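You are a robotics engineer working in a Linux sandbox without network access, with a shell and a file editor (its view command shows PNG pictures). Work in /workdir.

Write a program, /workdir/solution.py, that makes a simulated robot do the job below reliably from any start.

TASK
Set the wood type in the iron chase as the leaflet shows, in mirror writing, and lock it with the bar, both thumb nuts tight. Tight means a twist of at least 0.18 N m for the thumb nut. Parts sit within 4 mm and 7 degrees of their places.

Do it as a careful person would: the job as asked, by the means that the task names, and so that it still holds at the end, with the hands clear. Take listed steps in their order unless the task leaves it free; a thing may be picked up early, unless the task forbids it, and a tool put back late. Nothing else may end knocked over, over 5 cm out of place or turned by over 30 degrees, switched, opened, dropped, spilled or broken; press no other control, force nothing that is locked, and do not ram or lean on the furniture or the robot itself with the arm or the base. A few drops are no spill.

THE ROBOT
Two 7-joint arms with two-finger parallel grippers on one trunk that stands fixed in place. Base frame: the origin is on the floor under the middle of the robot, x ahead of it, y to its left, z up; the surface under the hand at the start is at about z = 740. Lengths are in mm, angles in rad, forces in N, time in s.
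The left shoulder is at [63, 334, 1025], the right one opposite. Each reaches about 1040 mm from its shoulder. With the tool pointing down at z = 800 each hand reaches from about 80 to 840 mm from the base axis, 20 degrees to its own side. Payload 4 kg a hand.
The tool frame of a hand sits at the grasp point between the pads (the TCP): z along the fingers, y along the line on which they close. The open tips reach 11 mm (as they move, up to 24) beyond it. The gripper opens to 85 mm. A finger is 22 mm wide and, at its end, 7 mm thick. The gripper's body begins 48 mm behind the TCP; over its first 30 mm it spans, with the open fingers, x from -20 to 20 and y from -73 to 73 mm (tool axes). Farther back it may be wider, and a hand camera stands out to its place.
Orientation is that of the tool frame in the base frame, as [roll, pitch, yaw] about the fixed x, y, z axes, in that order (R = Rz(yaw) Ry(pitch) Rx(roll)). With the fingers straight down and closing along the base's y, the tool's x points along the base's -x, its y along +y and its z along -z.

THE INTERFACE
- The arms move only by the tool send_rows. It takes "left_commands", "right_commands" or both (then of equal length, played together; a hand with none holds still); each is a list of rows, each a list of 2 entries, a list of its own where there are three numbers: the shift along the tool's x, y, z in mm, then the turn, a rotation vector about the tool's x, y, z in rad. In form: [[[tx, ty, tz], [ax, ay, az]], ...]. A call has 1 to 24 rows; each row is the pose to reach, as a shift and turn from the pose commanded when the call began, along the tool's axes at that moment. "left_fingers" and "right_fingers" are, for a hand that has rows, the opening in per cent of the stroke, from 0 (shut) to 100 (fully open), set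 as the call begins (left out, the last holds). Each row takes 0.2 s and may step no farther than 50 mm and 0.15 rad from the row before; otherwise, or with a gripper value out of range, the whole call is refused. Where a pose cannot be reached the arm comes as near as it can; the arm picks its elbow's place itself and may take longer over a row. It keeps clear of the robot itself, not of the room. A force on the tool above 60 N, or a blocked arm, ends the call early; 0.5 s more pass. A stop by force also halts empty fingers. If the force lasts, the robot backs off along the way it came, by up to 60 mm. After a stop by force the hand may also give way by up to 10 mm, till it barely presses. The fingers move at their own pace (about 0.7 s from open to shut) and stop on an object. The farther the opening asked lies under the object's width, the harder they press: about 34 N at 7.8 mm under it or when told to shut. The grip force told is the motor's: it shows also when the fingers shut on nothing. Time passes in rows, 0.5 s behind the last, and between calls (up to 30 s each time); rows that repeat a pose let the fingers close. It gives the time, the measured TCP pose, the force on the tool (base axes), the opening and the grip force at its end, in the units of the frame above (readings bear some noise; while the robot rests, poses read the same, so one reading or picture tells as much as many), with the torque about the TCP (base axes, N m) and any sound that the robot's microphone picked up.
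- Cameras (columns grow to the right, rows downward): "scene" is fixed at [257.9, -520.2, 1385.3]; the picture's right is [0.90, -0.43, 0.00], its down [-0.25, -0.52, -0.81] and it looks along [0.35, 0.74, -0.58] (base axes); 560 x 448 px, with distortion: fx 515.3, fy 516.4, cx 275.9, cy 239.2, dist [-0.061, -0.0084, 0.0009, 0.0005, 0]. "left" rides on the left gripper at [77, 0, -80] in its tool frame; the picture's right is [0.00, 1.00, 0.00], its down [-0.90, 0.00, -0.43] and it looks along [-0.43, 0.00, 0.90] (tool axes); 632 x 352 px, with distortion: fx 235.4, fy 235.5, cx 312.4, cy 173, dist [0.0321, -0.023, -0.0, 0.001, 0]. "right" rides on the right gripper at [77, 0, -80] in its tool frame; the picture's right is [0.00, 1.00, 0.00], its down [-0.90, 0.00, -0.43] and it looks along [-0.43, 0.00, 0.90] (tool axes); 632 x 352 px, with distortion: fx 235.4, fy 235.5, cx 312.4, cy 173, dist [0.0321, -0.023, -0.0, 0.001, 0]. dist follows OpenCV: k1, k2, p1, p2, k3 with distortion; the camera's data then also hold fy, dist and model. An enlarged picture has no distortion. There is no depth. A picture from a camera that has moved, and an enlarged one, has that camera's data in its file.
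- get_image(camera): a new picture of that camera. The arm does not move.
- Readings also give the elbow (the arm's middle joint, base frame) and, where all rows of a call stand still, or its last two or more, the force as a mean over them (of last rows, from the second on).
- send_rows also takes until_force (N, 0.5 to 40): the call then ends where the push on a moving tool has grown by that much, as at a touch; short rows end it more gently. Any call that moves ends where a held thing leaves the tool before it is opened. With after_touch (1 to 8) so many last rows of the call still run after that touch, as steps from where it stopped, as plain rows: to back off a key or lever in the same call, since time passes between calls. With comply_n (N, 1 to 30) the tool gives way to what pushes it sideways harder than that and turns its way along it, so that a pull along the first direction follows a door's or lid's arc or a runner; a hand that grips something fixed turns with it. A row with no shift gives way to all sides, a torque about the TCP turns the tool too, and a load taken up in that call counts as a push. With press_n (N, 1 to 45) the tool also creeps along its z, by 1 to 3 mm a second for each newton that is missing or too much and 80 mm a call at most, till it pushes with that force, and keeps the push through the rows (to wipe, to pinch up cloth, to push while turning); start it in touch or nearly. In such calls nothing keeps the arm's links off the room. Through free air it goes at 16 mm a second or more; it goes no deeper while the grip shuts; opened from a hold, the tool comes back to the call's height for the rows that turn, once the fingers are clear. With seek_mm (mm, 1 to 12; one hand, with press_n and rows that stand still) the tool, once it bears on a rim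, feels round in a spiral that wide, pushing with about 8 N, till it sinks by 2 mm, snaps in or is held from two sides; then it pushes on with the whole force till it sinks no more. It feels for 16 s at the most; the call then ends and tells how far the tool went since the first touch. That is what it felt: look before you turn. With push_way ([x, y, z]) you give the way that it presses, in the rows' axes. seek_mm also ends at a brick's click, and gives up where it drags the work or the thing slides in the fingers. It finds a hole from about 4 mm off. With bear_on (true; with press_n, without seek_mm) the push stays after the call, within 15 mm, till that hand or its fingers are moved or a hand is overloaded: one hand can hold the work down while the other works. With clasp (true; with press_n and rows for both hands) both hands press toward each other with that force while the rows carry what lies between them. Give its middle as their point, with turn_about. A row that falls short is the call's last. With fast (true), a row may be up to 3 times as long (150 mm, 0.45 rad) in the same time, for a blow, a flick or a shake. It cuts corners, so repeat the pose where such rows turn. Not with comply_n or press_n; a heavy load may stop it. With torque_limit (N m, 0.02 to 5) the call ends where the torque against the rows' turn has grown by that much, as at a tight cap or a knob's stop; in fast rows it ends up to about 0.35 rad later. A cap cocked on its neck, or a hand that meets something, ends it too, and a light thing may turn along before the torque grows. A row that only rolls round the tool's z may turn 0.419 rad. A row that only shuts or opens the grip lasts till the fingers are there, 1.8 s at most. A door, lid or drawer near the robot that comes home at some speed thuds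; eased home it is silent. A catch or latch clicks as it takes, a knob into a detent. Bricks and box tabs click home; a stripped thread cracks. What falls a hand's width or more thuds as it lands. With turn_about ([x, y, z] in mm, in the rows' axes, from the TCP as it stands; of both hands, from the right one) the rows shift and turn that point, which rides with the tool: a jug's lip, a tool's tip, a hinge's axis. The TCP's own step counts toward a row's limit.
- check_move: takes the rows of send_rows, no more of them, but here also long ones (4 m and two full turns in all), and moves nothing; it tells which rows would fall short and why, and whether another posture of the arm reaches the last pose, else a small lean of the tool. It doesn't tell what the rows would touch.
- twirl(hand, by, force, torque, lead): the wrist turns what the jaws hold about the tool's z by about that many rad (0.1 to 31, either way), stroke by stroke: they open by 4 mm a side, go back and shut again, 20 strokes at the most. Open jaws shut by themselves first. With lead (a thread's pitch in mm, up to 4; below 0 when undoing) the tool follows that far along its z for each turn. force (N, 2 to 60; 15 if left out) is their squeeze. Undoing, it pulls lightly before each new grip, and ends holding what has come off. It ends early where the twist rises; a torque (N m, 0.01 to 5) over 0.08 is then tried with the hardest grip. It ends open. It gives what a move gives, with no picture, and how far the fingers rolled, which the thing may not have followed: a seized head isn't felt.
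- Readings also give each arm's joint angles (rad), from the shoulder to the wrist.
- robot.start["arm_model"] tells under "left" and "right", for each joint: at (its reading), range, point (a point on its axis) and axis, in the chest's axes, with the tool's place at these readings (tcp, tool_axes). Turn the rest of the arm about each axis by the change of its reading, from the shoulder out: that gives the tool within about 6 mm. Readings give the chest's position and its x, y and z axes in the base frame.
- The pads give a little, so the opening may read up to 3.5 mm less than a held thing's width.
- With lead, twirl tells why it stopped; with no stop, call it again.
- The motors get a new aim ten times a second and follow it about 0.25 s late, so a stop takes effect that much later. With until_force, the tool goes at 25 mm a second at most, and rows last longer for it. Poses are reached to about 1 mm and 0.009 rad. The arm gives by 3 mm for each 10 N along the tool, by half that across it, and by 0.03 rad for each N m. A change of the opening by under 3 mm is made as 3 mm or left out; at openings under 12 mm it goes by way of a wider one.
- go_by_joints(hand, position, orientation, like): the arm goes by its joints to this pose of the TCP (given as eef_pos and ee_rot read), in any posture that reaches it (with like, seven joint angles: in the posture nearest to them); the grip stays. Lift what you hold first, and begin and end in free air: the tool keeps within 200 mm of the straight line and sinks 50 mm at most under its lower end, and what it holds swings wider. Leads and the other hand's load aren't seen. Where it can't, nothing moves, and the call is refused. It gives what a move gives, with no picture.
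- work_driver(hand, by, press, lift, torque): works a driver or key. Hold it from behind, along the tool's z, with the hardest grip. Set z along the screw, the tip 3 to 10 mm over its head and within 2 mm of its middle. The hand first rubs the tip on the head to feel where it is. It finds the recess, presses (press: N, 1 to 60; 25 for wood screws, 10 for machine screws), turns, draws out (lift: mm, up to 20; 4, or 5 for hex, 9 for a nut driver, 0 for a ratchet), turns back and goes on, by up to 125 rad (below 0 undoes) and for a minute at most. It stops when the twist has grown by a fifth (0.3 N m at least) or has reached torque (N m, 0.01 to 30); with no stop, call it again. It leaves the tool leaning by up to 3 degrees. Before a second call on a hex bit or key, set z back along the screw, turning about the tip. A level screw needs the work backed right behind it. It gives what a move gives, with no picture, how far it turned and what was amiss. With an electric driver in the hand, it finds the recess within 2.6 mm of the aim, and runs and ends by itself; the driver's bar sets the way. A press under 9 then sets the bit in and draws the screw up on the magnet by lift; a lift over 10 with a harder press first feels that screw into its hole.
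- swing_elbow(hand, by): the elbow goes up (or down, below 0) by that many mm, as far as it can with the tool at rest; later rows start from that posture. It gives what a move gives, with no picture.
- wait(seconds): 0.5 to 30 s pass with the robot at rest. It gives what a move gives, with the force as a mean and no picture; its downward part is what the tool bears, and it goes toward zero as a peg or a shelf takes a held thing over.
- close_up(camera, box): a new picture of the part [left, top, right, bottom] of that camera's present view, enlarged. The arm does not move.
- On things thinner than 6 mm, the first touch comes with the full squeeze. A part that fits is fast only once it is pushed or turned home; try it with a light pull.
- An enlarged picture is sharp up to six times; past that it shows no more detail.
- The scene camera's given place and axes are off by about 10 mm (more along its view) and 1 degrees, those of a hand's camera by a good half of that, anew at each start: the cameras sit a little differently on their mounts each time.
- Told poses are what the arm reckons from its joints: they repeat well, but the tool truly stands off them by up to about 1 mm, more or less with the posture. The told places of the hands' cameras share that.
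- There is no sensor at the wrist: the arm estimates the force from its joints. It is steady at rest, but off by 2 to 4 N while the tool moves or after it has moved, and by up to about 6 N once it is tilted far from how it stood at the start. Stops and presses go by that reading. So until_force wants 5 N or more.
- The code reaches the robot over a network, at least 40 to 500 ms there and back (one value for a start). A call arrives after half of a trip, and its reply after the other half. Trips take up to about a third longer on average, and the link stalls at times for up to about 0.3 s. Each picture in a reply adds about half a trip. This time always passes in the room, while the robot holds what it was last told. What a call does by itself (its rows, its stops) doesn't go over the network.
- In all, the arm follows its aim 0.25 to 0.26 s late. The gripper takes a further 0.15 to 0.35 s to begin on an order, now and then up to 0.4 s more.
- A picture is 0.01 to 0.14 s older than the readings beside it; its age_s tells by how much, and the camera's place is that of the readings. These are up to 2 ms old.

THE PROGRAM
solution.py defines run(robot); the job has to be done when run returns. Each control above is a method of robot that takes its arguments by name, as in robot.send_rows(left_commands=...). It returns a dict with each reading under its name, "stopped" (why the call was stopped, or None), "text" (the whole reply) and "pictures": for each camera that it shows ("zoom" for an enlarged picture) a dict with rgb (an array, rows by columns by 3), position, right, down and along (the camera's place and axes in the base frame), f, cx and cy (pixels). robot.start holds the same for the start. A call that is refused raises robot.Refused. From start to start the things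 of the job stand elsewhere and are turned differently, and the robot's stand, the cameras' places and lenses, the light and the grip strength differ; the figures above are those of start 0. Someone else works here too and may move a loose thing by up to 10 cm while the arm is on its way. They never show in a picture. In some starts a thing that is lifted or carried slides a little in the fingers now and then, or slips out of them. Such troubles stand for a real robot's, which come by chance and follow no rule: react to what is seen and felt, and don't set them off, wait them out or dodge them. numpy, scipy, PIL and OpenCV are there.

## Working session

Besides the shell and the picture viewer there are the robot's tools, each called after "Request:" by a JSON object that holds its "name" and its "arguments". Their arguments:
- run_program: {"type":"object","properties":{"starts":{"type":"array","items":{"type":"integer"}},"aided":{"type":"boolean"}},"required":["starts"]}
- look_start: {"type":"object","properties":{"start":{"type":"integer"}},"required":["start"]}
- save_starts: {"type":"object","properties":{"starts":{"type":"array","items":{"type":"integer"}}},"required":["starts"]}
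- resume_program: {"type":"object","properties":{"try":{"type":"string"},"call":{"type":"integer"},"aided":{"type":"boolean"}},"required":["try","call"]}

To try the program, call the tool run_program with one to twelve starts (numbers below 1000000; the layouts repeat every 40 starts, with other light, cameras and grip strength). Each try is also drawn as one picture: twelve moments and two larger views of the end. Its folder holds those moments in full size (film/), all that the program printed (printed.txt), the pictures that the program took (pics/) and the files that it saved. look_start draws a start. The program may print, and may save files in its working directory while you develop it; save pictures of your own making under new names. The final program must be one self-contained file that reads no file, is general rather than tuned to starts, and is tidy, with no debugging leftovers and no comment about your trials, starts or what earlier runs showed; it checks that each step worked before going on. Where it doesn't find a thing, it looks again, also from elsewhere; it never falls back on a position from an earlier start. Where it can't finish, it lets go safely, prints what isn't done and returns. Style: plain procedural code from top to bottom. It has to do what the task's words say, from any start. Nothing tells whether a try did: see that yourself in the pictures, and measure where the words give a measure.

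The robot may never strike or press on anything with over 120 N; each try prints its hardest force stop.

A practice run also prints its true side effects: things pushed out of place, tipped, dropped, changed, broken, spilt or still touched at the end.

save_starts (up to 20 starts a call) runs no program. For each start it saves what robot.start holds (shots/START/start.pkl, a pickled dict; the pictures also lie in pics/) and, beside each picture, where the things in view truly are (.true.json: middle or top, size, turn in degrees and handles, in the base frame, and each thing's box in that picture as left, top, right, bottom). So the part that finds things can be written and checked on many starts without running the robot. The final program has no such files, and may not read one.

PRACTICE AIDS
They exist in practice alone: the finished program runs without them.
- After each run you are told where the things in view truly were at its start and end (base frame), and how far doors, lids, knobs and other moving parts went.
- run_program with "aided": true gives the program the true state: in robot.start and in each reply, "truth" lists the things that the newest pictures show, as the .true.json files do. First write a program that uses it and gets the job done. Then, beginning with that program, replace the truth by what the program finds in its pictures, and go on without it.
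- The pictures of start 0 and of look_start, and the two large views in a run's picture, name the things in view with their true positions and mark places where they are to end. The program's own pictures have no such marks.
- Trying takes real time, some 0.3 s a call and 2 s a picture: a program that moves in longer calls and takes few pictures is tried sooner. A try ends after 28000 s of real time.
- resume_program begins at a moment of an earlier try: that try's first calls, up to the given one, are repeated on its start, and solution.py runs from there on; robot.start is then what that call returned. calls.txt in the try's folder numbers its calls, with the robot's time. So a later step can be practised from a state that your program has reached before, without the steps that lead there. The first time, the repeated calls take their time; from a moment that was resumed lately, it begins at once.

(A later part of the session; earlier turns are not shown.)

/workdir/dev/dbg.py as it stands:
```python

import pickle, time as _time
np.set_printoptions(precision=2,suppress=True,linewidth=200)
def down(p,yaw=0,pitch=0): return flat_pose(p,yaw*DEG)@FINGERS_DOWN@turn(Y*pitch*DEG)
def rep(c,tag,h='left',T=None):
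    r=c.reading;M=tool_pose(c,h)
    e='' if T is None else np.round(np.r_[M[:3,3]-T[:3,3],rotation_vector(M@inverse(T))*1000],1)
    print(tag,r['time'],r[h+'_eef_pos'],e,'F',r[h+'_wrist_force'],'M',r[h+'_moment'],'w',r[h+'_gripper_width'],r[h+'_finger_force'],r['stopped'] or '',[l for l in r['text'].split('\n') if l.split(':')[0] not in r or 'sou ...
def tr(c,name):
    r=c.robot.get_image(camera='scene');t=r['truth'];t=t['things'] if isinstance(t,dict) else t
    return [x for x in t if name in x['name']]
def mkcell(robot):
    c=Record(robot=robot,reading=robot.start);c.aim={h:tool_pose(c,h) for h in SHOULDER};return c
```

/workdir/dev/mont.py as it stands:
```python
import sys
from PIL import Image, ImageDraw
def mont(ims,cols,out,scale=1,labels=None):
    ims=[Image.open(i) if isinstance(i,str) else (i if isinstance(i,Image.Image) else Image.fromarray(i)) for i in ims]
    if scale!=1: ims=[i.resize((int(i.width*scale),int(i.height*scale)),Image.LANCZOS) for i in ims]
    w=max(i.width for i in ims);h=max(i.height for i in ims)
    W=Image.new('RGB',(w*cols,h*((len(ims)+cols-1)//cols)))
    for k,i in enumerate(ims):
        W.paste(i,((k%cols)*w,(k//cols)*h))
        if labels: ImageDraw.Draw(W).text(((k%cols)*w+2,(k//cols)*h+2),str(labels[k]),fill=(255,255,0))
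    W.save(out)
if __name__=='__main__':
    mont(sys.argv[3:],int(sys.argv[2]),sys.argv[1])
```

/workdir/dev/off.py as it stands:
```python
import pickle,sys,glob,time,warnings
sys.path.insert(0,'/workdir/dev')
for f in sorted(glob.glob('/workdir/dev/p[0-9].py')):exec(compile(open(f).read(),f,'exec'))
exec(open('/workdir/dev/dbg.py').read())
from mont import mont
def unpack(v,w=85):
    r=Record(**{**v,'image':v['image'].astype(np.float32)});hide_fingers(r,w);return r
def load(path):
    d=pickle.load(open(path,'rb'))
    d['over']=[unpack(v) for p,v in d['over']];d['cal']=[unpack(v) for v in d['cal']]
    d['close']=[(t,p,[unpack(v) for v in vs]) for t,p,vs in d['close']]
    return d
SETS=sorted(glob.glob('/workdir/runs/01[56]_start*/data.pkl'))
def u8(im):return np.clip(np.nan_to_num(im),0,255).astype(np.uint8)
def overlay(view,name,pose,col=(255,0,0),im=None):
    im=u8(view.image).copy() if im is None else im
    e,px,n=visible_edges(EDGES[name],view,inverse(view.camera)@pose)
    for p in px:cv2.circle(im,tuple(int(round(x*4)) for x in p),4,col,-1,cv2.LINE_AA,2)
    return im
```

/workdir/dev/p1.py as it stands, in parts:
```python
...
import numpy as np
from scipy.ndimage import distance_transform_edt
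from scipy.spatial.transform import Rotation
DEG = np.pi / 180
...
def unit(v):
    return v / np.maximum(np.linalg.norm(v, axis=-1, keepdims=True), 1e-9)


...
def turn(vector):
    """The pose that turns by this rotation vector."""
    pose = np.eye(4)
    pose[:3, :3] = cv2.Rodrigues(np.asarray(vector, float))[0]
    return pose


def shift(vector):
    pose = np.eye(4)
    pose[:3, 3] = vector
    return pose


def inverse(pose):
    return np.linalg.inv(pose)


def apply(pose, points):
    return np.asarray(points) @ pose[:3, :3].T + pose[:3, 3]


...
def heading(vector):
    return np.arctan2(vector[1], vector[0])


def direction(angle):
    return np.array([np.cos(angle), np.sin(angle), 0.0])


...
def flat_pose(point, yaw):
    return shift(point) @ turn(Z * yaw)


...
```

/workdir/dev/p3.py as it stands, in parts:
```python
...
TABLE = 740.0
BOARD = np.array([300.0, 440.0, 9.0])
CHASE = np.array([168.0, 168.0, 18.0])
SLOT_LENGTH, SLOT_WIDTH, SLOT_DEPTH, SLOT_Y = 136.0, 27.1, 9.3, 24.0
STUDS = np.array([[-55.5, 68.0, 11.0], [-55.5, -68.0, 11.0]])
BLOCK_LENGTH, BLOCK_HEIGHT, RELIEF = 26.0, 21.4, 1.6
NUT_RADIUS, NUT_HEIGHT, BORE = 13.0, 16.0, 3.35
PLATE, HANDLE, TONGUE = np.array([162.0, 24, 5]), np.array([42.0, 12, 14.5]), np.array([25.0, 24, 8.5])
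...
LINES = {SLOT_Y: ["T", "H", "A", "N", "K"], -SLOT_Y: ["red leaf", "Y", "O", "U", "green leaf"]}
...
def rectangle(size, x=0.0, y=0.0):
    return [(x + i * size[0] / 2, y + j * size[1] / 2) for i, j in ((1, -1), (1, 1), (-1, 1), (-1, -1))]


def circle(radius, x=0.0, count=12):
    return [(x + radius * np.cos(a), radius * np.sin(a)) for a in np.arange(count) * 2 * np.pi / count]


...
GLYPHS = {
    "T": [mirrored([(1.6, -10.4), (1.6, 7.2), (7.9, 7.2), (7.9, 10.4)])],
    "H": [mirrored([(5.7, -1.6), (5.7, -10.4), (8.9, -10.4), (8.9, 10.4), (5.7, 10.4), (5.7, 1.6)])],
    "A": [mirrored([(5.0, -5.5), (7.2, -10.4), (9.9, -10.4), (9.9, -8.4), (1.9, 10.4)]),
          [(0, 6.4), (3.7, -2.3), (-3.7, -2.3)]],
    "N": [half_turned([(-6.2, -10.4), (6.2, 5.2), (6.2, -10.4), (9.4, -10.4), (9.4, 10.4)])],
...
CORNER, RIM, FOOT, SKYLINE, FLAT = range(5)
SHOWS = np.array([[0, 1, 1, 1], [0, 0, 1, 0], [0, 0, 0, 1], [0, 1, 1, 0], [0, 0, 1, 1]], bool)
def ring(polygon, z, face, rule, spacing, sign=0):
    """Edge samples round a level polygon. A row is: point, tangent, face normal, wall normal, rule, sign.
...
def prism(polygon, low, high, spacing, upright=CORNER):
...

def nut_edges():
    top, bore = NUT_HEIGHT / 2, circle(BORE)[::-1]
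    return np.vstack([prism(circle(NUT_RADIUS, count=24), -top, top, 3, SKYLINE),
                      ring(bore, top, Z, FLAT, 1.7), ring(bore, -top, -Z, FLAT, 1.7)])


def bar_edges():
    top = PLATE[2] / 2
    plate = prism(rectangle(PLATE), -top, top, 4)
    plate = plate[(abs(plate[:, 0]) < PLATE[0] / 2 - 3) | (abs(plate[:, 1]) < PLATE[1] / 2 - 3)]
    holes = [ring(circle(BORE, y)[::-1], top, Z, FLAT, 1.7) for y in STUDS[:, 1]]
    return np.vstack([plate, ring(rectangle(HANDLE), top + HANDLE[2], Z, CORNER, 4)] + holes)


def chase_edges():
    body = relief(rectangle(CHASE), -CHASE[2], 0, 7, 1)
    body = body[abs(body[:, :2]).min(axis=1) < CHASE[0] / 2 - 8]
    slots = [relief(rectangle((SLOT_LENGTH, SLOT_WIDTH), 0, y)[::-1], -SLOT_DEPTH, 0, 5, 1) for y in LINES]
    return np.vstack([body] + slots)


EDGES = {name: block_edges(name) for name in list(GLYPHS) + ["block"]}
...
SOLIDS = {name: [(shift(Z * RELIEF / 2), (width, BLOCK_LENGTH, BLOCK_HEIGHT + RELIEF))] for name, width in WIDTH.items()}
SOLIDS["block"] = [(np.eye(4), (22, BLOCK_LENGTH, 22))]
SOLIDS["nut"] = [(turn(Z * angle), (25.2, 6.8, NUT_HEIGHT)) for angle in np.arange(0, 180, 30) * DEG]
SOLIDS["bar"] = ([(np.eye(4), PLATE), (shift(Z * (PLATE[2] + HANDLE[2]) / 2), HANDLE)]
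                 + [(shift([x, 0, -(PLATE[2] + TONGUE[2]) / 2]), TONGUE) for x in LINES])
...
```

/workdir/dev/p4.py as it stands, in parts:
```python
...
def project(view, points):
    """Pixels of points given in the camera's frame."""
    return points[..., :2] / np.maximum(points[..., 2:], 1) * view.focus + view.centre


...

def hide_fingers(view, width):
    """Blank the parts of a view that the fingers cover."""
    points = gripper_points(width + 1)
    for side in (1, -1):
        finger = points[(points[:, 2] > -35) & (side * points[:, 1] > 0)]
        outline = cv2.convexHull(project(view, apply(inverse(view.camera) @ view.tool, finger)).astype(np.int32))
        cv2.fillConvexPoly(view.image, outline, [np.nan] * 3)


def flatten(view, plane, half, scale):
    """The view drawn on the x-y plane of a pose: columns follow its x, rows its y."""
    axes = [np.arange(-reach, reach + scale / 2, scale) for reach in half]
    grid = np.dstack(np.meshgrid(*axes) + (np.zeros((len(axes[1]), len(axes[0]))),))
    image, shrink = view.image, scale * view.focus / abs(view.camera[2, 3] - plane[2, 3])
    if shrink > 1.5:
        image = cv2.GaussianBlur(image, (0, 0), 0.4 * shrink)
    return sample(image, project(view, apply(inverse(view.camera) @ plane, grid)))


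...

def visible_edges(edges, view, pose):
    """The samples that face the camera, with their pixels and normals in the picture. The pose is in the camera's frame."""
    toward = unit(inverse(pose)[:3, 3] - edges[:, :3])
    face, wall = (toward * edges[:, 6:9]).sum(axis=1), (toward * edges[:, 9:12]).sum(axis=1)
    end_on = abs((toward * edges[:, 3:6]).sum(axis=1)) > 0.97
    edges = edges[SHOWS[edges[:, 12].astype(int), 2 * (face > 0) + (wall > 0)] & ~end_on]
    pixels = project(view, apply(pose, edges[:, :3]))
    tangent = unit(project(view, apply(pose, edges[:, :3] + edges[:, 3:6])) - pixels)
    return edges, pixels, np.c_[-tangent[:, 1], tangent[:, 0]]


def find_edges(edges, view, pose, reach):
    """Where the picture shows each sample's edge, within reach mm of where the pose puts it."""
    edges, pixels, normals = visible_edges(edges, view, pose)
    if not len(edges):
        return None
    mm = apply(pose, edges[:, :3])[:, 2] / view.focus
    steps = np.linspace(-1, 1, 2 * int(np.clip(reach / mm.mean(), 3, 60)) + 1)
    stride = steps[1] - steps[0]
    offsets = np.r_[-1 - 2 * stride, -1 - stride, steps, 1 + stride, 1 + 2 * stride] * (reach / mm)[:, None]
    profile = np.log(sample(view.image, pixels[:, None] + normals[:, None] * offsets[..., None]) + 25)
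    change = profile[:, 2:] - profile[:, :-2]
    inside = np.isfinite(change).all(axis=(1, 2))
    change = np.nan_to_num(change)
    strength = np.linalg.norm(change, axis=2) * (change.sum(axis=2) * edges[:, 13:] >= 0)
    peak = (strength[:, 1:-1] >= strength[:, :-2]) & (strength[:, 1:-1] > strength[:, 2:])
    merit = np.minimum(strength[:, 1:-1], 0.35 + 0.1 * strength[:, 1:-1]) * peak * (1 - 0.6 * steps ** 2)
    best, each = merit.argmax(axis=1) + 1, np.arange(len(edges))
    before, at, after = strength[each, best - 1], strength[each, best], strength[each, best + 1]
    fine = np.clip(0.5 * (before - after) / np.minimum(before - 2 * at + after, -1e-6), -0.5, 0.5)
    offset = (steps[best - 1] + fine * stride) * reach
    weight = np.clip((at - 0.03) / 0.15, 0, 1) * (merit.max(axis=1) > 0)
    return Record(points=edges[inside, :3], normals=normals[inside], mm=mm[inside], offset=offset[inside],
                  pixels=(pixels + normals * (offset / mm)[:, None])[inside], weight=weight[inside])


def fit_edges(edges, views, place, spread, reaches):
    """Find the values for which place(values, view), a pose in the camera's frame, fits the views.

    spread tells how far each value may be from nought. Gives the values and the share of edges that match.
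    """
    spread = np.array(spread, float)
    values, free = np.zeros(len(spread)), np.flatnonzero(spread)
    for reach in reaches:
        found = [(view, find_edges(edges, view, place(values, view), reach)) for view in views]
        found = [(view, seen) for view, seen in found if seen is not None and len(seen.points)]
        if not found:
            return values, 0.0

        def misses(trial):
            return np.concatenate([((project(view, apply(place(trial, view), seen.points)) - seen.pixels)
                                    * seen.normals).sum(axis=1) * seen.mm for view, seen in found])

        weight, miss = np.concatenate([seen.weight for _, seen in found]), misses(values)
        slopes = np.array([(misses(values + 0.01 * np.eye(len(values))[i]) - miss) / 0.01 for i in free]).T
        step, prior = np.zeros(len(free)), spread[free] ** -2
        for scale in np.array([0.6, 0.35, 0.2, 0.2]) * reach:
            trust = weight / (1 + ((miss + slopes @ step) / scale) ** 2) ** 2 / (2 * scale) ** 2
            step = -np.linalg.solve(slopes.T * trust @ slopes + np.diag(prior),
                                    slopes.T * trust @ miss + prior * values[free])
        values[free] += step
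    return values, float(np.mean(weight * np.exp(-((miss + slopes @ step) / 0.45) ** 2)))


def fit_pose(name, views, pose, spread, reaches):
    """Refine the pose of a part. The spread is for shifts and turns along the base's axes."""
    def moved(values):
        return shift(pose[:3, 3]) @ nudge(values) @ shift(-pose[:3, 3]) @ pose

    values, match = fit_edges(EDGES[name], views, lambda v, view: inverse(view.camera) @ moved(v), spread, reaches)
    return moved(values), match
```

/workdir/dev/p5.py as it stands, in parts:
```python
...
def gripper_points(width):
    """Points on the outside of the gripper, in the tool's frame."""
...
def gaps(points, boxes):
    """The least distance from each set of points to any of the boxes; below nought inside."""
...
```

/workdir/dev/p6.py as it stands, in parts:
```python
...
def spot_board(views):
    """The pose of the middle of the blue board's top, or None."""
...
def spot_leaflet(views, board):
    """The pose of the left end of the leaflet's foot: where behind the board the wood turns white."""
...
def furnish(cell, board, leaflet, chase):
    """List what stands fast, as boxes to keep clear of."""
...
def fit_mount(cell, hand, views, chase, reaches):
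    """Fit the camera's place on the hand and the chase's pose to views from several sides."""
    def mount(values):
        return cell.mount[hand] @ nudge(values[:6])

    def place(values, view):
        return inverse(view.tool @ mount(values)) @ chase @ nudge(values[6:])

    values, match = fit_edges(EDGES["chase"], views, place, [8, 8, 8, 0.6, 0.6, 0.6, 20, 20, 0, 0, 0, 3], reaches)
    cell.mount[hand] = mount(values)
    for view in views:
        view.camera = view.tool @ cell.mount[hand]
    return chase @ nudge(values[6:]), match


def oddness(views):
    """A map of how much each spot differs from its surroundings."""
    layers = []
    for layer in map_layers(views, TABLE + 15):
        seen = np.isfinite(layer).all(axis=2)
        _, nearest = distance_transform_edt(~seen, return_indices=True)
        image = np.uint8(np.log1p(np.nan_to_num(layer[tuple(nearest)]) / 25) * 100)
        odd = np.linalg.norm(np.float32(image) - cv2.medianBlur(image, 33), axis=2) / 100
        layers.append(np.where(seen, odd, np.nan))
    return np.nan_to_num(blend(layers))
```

View /workdir/pics/m.png

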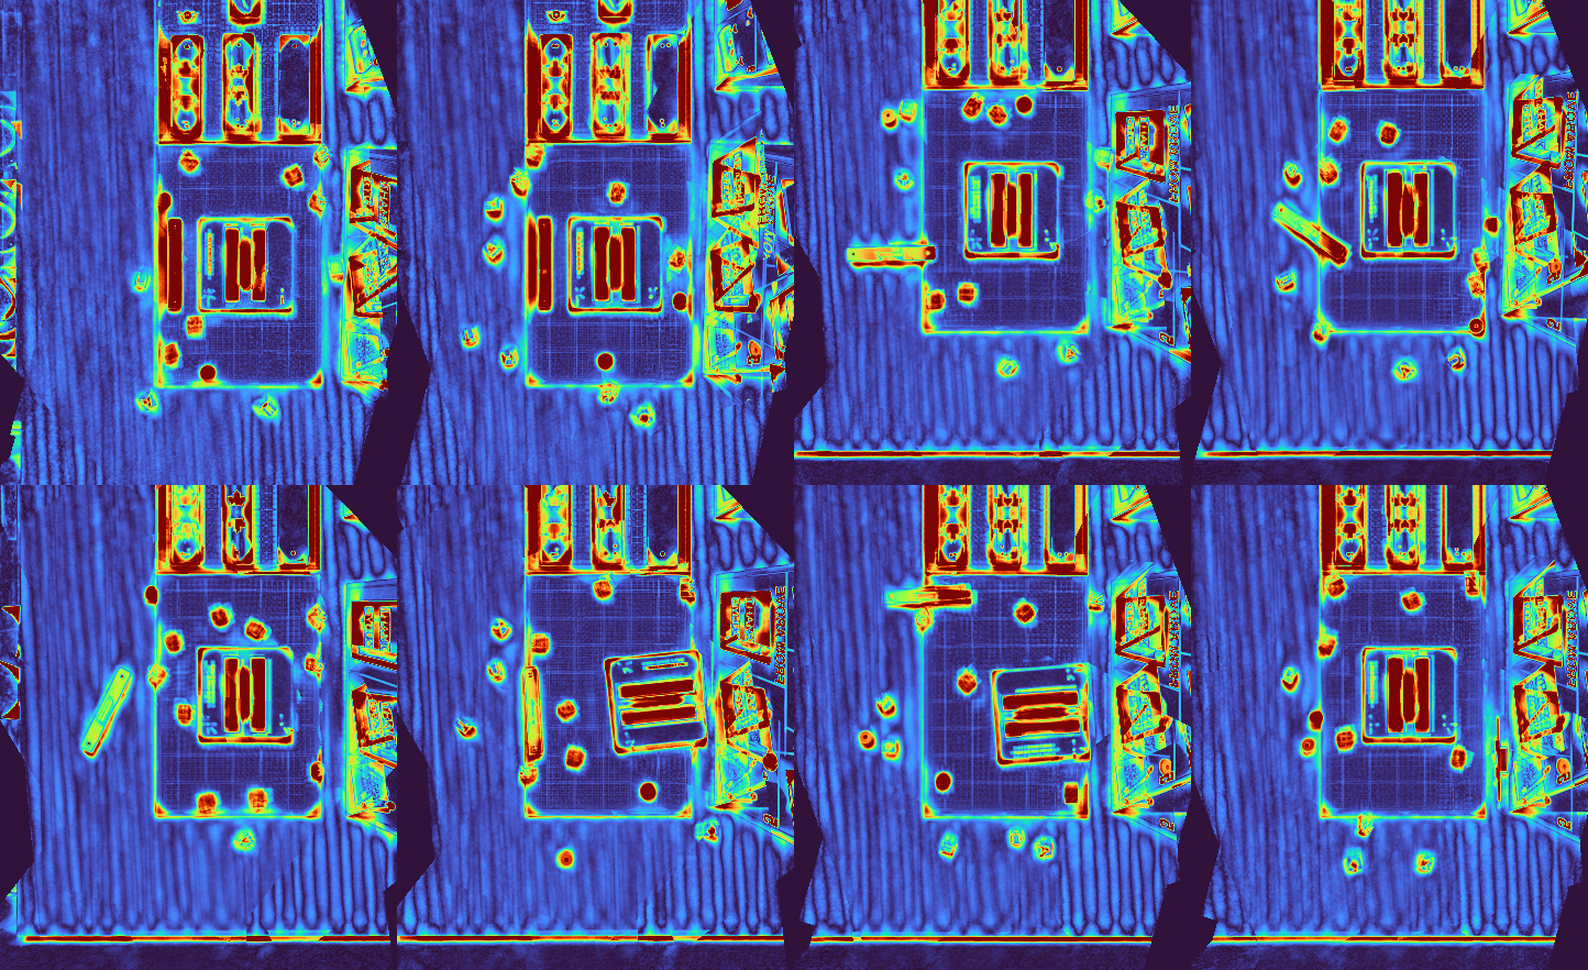

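```bash
cd /workdir; python3 - <<'E'
p=open('dev/p6.py').read()
p=p[:p.index("def oddness")].rstrip()+"\n"
open('dev/p6.py','w').write(p)
p=open('dev/p4.py').read()
a=p.index("def hide_fingers");b=p.index("def flatten")
p=p[:a]+'''def hide(view, points):
    """Blank the part of a view that a convex thing covers."""
    outline = cv2.convexHull(project(view, apply(inverse(view.camera), points)).astype(np.int32))
    cv2.fillConvexPoly(view.image, outline, [np.nan] * 3)


def hide_fingers(view, width):
    points = gripper_points(width + 1)
    for side in (1, -1):
        hide(view, apply(view.tool, points[(points[:, 2] > -35) & (side * points[:, 1] > 0)]))


'''+p[b:]
open('dev/p4.py','w').write(p)
E
cat > dev/p7.py <<'E'


# ---------------------------------------------------------------- recognising the parts

def tilted(angles):
    """Turns that tip the z axis by each of these angles, in directions all round."""
    return [turn(direction(way) * angle * DEG) for angle in angles
            for way in np.linspace(0, 2 * np.pi, int(np.clip(angle / 2.5, 1, 18)), endpoint=False)]


def yawed(attitudes, span, step):
    return [turn(Z * yaw * DEG) @ attitude for attitude in attitudes for yaw in np.arange(0, span, step)]


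QUARTER = np.pi / 2
FACE_UP = [np.eye(4), turn(X * QUARTER), turn(-X * QUARTER), turn(Y * QUARTER), turn(-Y * QUARTER), turn(X * np.pi)]
CUBE_TURNS = [turn(Z * QUARTER * k) for k in range(4)]
ATTITUDES = {"block": [tilt @ flat for tilt in tilted([0, 18, 33])
                       for flat in yawed(FACE_UP[:1], 180, 10) + yawed(FACE_UP[1:2], 90, 10)],
             "nut": tilted([0, 15, 30, 45, 60, 75, 90])}


def glyph_pattern(name):
    """A block's face as it is drawn by flatten, two pixels to the mm; the raised part is dark."""
    canvas = np.full((52 * 4, 44 * 4), 255, np.uint8)
    cv2.fillPoly(canvas, [np.int32((np.array(outline) + (11, 13)) * 8) for outline in GLYPHS[name]], 0)
    return cv2.GaussianBlur(cv2.resize(canvas, (44, 52), interpolation=cv2.INTER_AREA).astype(np.float32), (0, 0), 0.8)


PATTERNS = {name: glyph_pattern(name)[2:-2, 2:-2] for name in GLYPHS}


def corners(solids):
    return np.vstack([apply(pose, np.array(list(product((-0.5, 0.5), repeat=3))) * size) for pose, size in solids])


def resting(name, attitude, point, height):
    """The pose of a part that stands on a surface of this height."""
    return shift([point[0], point[1], height - apply(attitude, corners(SOLIDS[name]))[:, 2].min()]) @ attitude


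def floor_heights(cell, point, reach):
    """The heights of the surfaces within reach of a point."""
    heights = set()
    for x, y in product(np.linspace(-reach, reach, 5), repeat=2):
        board, chase = [abs(apply(inverse(pose), point + [x, y, 0])) for pose in (cell.board, cell.chase)]
        in_slot = chase[0] < SLOT_LENGTH / 2 and abs(chase[1] - SLOT_Y) < SLOT_WIDTH / 2
        heights.add(cell.chase[2, 3] - SLOT_DEPTH * in_slot if max(chase[:2]) < CHASE[0] / 2
                    else TABLE + BOARD[2] * all(board[:2] < BOARD[:2] / 2))
    return sorted(heights)


def edge_maps(view, point, half):
    """How strongly the view shows an edge near each mm round a point, for eight ways across the edge."""
    flat = np.log(flatten(view, shift(point), (half, half), 1) + 25)
    slope_x, slope_y = [np.nan_to_num(cv2.Sobel(flat, -1, i, 1 - i) / 4) for i in (1, 0)]
    strengths = np.array([np.linalg.norm(slope_x * np.cos(a) + slope_y * np.sin(a), axis=2)
                          for a in np.arange(8) * np.pi / 8], np.float32)
    strengths = np.clip(strengths - np.roll(strengths, 4, axis=0), 0, None)
    return np.array([cv2.GaussianBlur(layer / (layer + 0.15), (0, 0), 0.8) for layer in strengths])


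def search(name, views, point, poses, window):
    """Slide each pose over the edges in the views. Gives the best few at their best places."""
    half = window + int(np.linalg.norm(corners(SOLIDS[name]), axis=1).max() * 1.3) + 15
    windows = [sliding_window_view(edge_maps(view, point, half), (2 * window + 1,) * 2, axis=(1, 2)) for view in views]
    results = []
    for pose in poses:
        total, count = 0, 0
        for view, cut in zip(views, windows):
            edges, eye = visible_edges(EDGES[name], view, inverse(view.camera) @ pose)[0], view.camera[:3, 3]
            rays = apply(pose, [edges[:, :3], edges[:, :3] + edges[:, 3:6]]) - eye
            start, end = (eye - point + rays * (point[2] - eye[2]) / rays[..., 2:])[..., :2]
            ways = np.round(heading((end - start).T) / np.pi * 8 + 4).astype(int) % 8
            x, y = np.clip(np.round(start).astype(int) + half - window, 0, 2 * (half - window)).T
            total, count = total + cut[ways, y, x].sum(axis=0), count + len(x)
        _, score, _, place = cv2.minMaxLoc(total / count)
        results.append((score, shift(np.r_[np.array(place) - window, 0]) @ pose))
    return [pose for _, pose in sorted(results, key=lambda result: -result[0])[:5]]


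def best_fit(name, views, poses):
    fits = [fit_pose(name, views, pose, [6, 6, 3, 8, 8, 8], [3, 2.2, 1.5, 1.2]) for pose in poses]
    return Record(name=name, **dict(zip(("pose", "match"), max(fits, key=lambda fit: fit[1]))))


def facing(view, pose):
    """How squarely the view looks at the top of a pose."""
    return unit(view.camera[:3, 3] - pose[:3, 3]) @ pose[:3, 2]


def read_face(views, pose):
    """The glyph that the top of a block in this pose is most like: (likeness, name, its offset on the face)."""
    view = max(views, key=lambda view: facing(view, pose))
    face = flatten(view, pose @ shift(Z * (BLOCK_HEIGHT / 2 + RELIEF * 0.7)), (12.25, 14.25), 0.5)
    if facing(view, pose) < 0.45 or not np.isfinite(face).all():
        return 0.0, "block", np.zeros(3)
    shade = np.log(face[..., :2] + 15).sum(axis=2)
    red, green = face[24:34, 20:30, :2].mean(axis=(0, 1))
    readings = []
    for name in set(GLYPHS) - {"green leaf" if red > 1.2 * green else "red leaf"}:
        _, likeness, _, corner = cv2.minMaxLoc(cv2.matchTemplate(shade, PATTERNS[name], cv2.TM_CCOEFF_NORMED))
        readings.append((likeness * min(1, shade.std() / 0.2), name, np.r_[np.array(corner) / 2 - 2.5, 0]))
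    return max(readings, key=lambda reading: reading[0])


def read_block(views, block):
    """Look for a glyph on every face of a block. Gives the named block, or None."""
    poses = [block.pose @ face @ quarter for face in FACE_UP for quarter in CUBE_TURNS]
    readings = sorted(((read_face(views, pose), pose) for pose in poses), key=lambda reading: -reading[0][0])
    named = [best_fit(name, views, [pose @ shift(offset)]) for (likeness, name, offset), pose in readings[:3]
             if likeness > 0.5]
    for part in named:
        likeness, name, _ = read_face(views, part.pose)
        part.likeness = likeness * (name == part.name)
    return max((part for part in named if part.likeness > 0.7), key=lambda part: part.likeness, default=None)
E
sed -i 's/^from scipy.ndimage/from numpy.lib.stride_tricks import sliding_window_view\nfrom scipy.ndimage/' dev/p1.py
cat >> dev/off.py <<'E'
def room(d):
    c=Record(parts=[]);B=spot_board(d['over']) if len(d['over'])==9 else shift([625,60,749])
    furnish(c,B,spot_leaflet(d['over'],B),d['chase']);return c
def tname(t):
    n=t['name'];return 'nut' if 'nut' in n else 'bar' if 'bar' in n else n[7].upper() if 'letter' in n else n[:-6]
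E
cat > dev/t2.py <<'E'
exec(open('/workdir/dev/off.py').read())
ims=[];lab=[]
for s in SETS[int(sys.argv[1])::2]:
    d=load(s);c=room(d);t0=time.time();out=[]
    for t,p,vs in d['close']:
        n=tname(t)
        if n=='bar':continue
        hs=floor_heights(c,p,25);p=np.r_[p[:2],hs[-1]+12]
        f={k:best_fit(k,vs[:3],search(k,vs[:3],p,[resting(k,a,p,h) for a in ATTITUDES[k] for h in hs],16)) for k in ATTITUDES}
        r=read_block(vs[:3],f['block'])
        b=r or max(f.values(),key=lambda x:x.match)
        e=b.pose[:3,3]-t['centre'];tilt=np.arccos(b.pose[2,2])/DEG
        bad=b.name!=n or abs(e).max()>2.2
        if bad or t['tilt']>3 or b.match<0.55 or (r and r.likeness<0.85):
            print(s[-16:-9],n,t['tilt'],'->',b.name,'e',e.round(1),'tilt',round(tilt),'m %.2f'%b.match,'blk %.2f nut %.2f'%(f['block'].match,f['nut'].match),'lk %.2f'%r.likeness if r else '','BAD' if bad else '')
        out.append((b.match,f['block'].match if n!='nut' else np.nan,f['nut'].match if n!='nut' else np.nan,f['block'].match if n=='nut' else np.nan))
        if bad:
            for v in vs[:3]:ims.append(overlay(v,b.name,b.pose));lab.append(s[-16:-9]+n)
    o=np.array(out);print('   min',np.nanmin(o[:,:2],0),'max wrong',np.nanmax(o[:,2:],0),round(time.time()-t0))
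if ims:mont(ims,6,f'pics/m{sys.argv[1]}.png',0.5,lab)
E
export OMP_NUM_THREADS=1 OPENBLAS_NUM_THREADS=1; python3 dev/t2.py 0 > /tmp/a.txt 2>&1 & python3 dev/t2.py 1 > /tmp/b.txt 2>&1; wait; cat /tmp/a.txt /tmp/b.txt
```

```text
start27 nut 56 -> nut e [ 0.5 -0.7  0.8] tilt 59 m 0.45 blk 0.27 nut 0.45  
start27 red leaf 26 -> red leaf e [ 0.3 -0.1  0.5] tilt 25 m 0.65 blk 0.55 nut 0.26 lk 0.93 
   min [0.45 0.48] max wrong [0.38 0.39] 9
_start1 Y 90 -> block e [-1.9  0.2  0.2] tilt 1 m 0.68 blk 0.68 nut 0.32  BAD
   min [0.58 0.47] max wrong [0.46 0.33] 12
start17 N 90 -> block e [-0.3  0.8  0.8] tilt 1 m 0.67 blk 0.67 nut 0.31  BAD
start17 H 90 -> block e [-1.5 -0.1  0.3] tilt 2 m 0.71 blk 0.71 nut 0.35  BAD
start17 green leaf 20 -> green leaf e [-1.1 -0.5  0. ] tilt 19 m 0.71 blk 0.56 nut 0.33 lk 0.93 
   min [0.56 0.49] max wrong [0.39 0.28] 9
start26 nut 65 -> nut e [-0.4 -0.4  0.5] tilt 67 m 0.49 blk 0.24 nut 0.49  
start26 nut 0 -> green leaf e [-1.2  1.9 -1.6] tilt 89 m 0.17 blk 0.27 nut 0.55 lk 0.72 BAD
   min [0.17 0.5 ] max wrong [0.43 0.27] 11
   min [0.58 0.51] max wrong [0.42 0.29] 9
_start8 green leaf 90 -> block e [-1.2  0.2 -0.1] tilt 90 m 0.68 blk 0.68 nut 0.36  BAD
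_start8 Y 90 -> block e [-0.4  0.1  0.2] tilt 2 m 0.64 blk 0.64 nut 0.35  BAD
_start8 red leaf 21 -> red leaf e [-0.6 -0.8 -0.9] tilt 21 m 0.70 blk 0.56 nut 0.27 lk 0.86 
   min [0.6  0.55] max wrong [0.41 0.33] 10
start14 N 22 -> N e [-0.4 -0.3 -0.3] tilt 22 m 0.82 blk 0.58 nut 0.44 lk 0.97 
start14 U 31 -> U e [-0.1 -0.9  0.4] tilt 31 m 0.72 blk 0.44 nut 0.37 lk 0.96 
   min [0.56 0.44] max wrong [0.44 0.4 ] 11
start21 nut 90 -> block e [-2.3  2.7  3.2] tilt 19 m 0.38 blk 0.38 nut 0.36  BAD
start21 nut 0 -> nut e [-0.6  0.9  1.5] tilt 5 m 0.46 blk 0.24 nut 0.46  
   min [0.38 0.48] max wrong [0.38 0.38] 11
   min [0.59 0.45] max wrong [0.41 0.34] 10
_start6 nut 11 -> red leaf e [-1.6  1.4 -1. ] tilt 85 m 0.29 blk 0.30 nut 0.52 lk 0.75 BAD
_start6 U 25 -> U e [ 0.2 -0.  -0. ] tilt 25 m 0.71 blk 0.52 nut 0.43 lk 0.97 
   min [0.29 0.52] max wrong [0.43 0.34] 10
```

```bash
cd /workdir; cat > dev/t3.py <<'E'
exec(open('/workdir/dev/off.py').read())
ims=[];lab=[]
for s in SETS:
    if not any(k in s for k in('start21','start26','start27')):continue
    d=load(s);c=room(d)
    for t,p,vs in d['close']:
        n=tname(t)
        if n!='nut':continue
        hs=floor_heights(c,p,25);p=np.r_[p[:2],hs[-1]+12];k='nut'
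        b=best_fit(k,vs[:3],search(k,vs[:3],p,[resting(k,a,p,h) for a in ATTITUDES[k] for h in hs],16))
        for v in vs[:3]:
            x,y=project(v,apply(inverse(v.camera),b.pose[:3,3])).astype(int)
            im=overlay(v,k,b.pose);ims.append(np.pad(im,((90,90),(90,90),(0,0)))[y:y+180,x:x+180]);lab.append('%.2f'%b.match)
mont(ims,6,'pics/m.png',1.55,lab)
E
python3 dev/t3.py
```

```text
(no output)
```

View /workdir/pics/m.png

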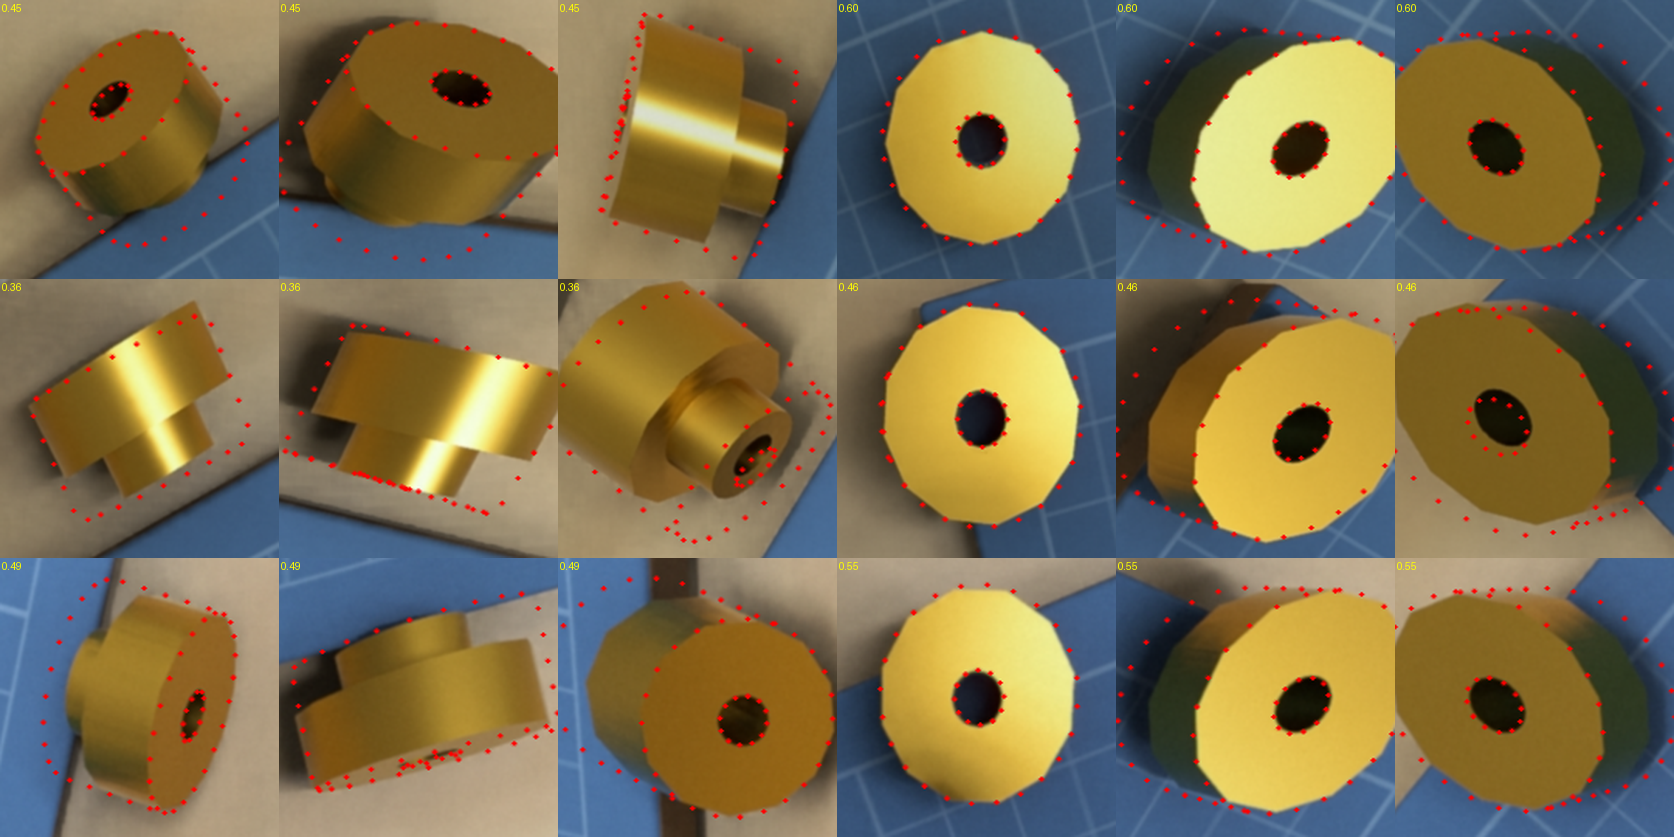

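```bash
cd /workdir; python3 - <<'E'
p=open('dev/p3.py').read()
p=p.replace("NUT_RADIUS, NUT_HEIGHT, BORE = 13.0, 16.0, 3.35","NUT_RADIUS, NUT_HEIGHT, HEAD_HEIGHT, COLLAR_RADIUS, BORE = 12.8, 16.0, 10.0, 6.5, 3.2")
a=p.index("def nut_edges");b=p.index("def chase_edges")
p=p[:a]+'''def nut_edges():
    top, bore = NUT_HEIGHT / 2, circle(BORE)[::-1]
    collar = prism(circle(COLLAR_RADIUS, count=16), -top, top - HEAD_HEIGHT, 2.5, SKYLINE)
    return np.vstack([prism(circle(NUT_RADIUS, count=24), top - HEAD_HEIGHT, top, 3, SKYLINE),
                      collar[collar[:, 2] < top - HEAD_HEIGHT - 0.1],
                      ring(bore, top, Z, FLAT, 1.7), ring(bore, -top, -Z, FLAT, 1.7)])


def bar_edges():
    top = PLATE[2] / 2
    plate = prism(rectangle(PLATE), -top, top, 4)
    plate = plate[(abs(plate[:, 0]) < PLATE[0] / 2 - 3) | (abs(plate[:, 1]) < PLATE[1] / 2 - 3)]
    holes = [ring(circle(BORE, x)[::-1], top * side, Z * side, FLAT, 1.7) for x in STUDS[:, 1] for side in (1, -1)]
    lumps = np.vstack([prism(rectangle(HANDLE), top, top + HANDLE[2], 3)]
                      + [prism(rectangle(TONGUE, x), -top - TONGUE[2], -top, 3) for x in LINES])
    return np.vstack([plate, lumps[abs(lumps[:, 2]) > top + 0.1]] + holes)


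'''+p[b:]
p=p.replace('''SOLIDS["nut"] = [(turn(Z * angle), (25.2, 6.8, NUT_HEIGHT)) for angle in np.arange(0, 180, 30) * DEG]
''','''SOLIDS["nut"] = [(flat_pose(Z * (NUT_HEIGHT - HEAD_HEIGHT) / 2, yaw), (24.2, 10, HEAD_HEIGHT))
                 for yaw in np.arange(0, 180, 45) * DEG] + [(np.eye(4), (10.5, 10.5, NUT_HEIGHT))]
''')
open('dev/p3.py','w').write(p)
p=open('dev/p4.py').read()
p=p.replace('''def visible_edges(edges, view, pose):
    """The samples that face the camera, with their pixels and normals in the picture. The pose is in the camera's frame."""
''','''def visible_edges(name, view, pose):
    """A part's edge samples that the camera sees, with their pixels and normals; the pose is in its frame."""
    edges = EDGES[name]
''').replace('''    edges = edges[SHOWS[edges[:, 12].astype(int), 2 * (face > 0) + (wall > 0)] & ~end_on]
''','''    shown = SHOWS[edges[:, 12].astype(int), 2 * (face > 0) + (wall > 0)] & ~end_on
    edges, toward = edges[shown], toward[shown]
    if name in ("nut", "bar"):
        sight = edges[:, None, :3] + toward[:, None] * np.arange(2, 18, 3)[:, None]
        edges = edges[gaps(sight, SOLIDS[name]) > -0.4]
''').replace("def find_edges(edges,","def find_edges(name,").replace("= visible_edges(edges,","= visible_edges(name,").replace("def fit_edges(edges,","def fit_edges(name,").replace("find_edges(edges,","find_edges(name,").replace("fit_edges(EDGES[name]","fit_edges(name")
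open('dev/p4.py','w').write(p)
E
sed -i 's/fit_edges(EDGES\["chase"\]/fit_edges("chase"/' dev/p6.py; sed -i 's/visible_edges(EDGES\[name\]/visible_edges(name/' dev/p7.py dev/off.py
python3 - <<'E'
p=open('/workdir/dev/p7.py').read()
p=p.replace("np.clip(angle / 2.5, 1, 18)","max(1, 20 * np.sin(angle * DEG))").replace("tilted([0, 15, 30, 45, 60, 75, 90])","tilted([0, 15, 32, 50, 68, 90, 110, 160, 180])")
open('/workdir/dev/p7.py','w').write(p)
E
cat >> dev/t3.py <<'E'
ims=[];lab=[]
for s in SETS:
    if not any(k in s for k in('start6','start21','start26')):continue
    d=load(s);c=room(d)
    for t,p,vs in d['close']:
        if tname(t)!='bar':continue
        hs=floor_heights(c,p,60);p=np.r_[p[:2],hs[-1]+12];k='bar'
        A=[turn(Z*(t['yaw']+90+y)*DEG)@turn(Y*pi*DEG)@turn(X*r*DEG) for y in(-6,-3,0,3,6) for pi in(-10,0,10) for r in(0,90,-90)]
        b=best_fit(k,vs[:3],search(k,vs[:3],p,[resting(k,a,p,h) for a in A for h in hs],16))
        print(t,b.pose[:3,3],Rotation.from_matrix(b.pose[:3,:3]).as_euler('xyz',degrees=True),b.match)
        for v in vs[:3]:ims.append(overlay(v,k,b.pose));lab.append('%.2f'%b.match)
mont(ims,3,'pics/m2.png',0.9,lab)
E
python3 dev/t3.py
```

```text
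{'name': 'locking bar', 'centre': [456.0, 101.0, 760.0], 'size': [24.0, 162.0, 28.0], 'yaw': 127.0, 'tilt': 10, 'foot_top_z': [733.0, 787.0]} [456.23 100.81 756.61] [   0.87    8.17 -142.61] 0.6841555702592848
{'name': 'locking bar', 'centre': [431.0, 89.0, 754.0], 'size': [24.0, 162.0, 28.0], 'yaw': 27.0, 'tilt': 0, 'foot_top_z': [740.0, 768.0]} [431.15  88.62 751.34] [  0.24  -0.12 116.58] 0.6161422859106924
{'name': 'locking bar', 'centre': [800.0, 179.0, 752.0], 'size': [24.0, 162.0, 28.0], 'yaw': 179.0, 'tilt': 90, 'foot_top_z': [740.0, 764.0]} [797.36 179.69 753.02] [-88.76  -0.04 -91.23] 0.4535670814318355
```

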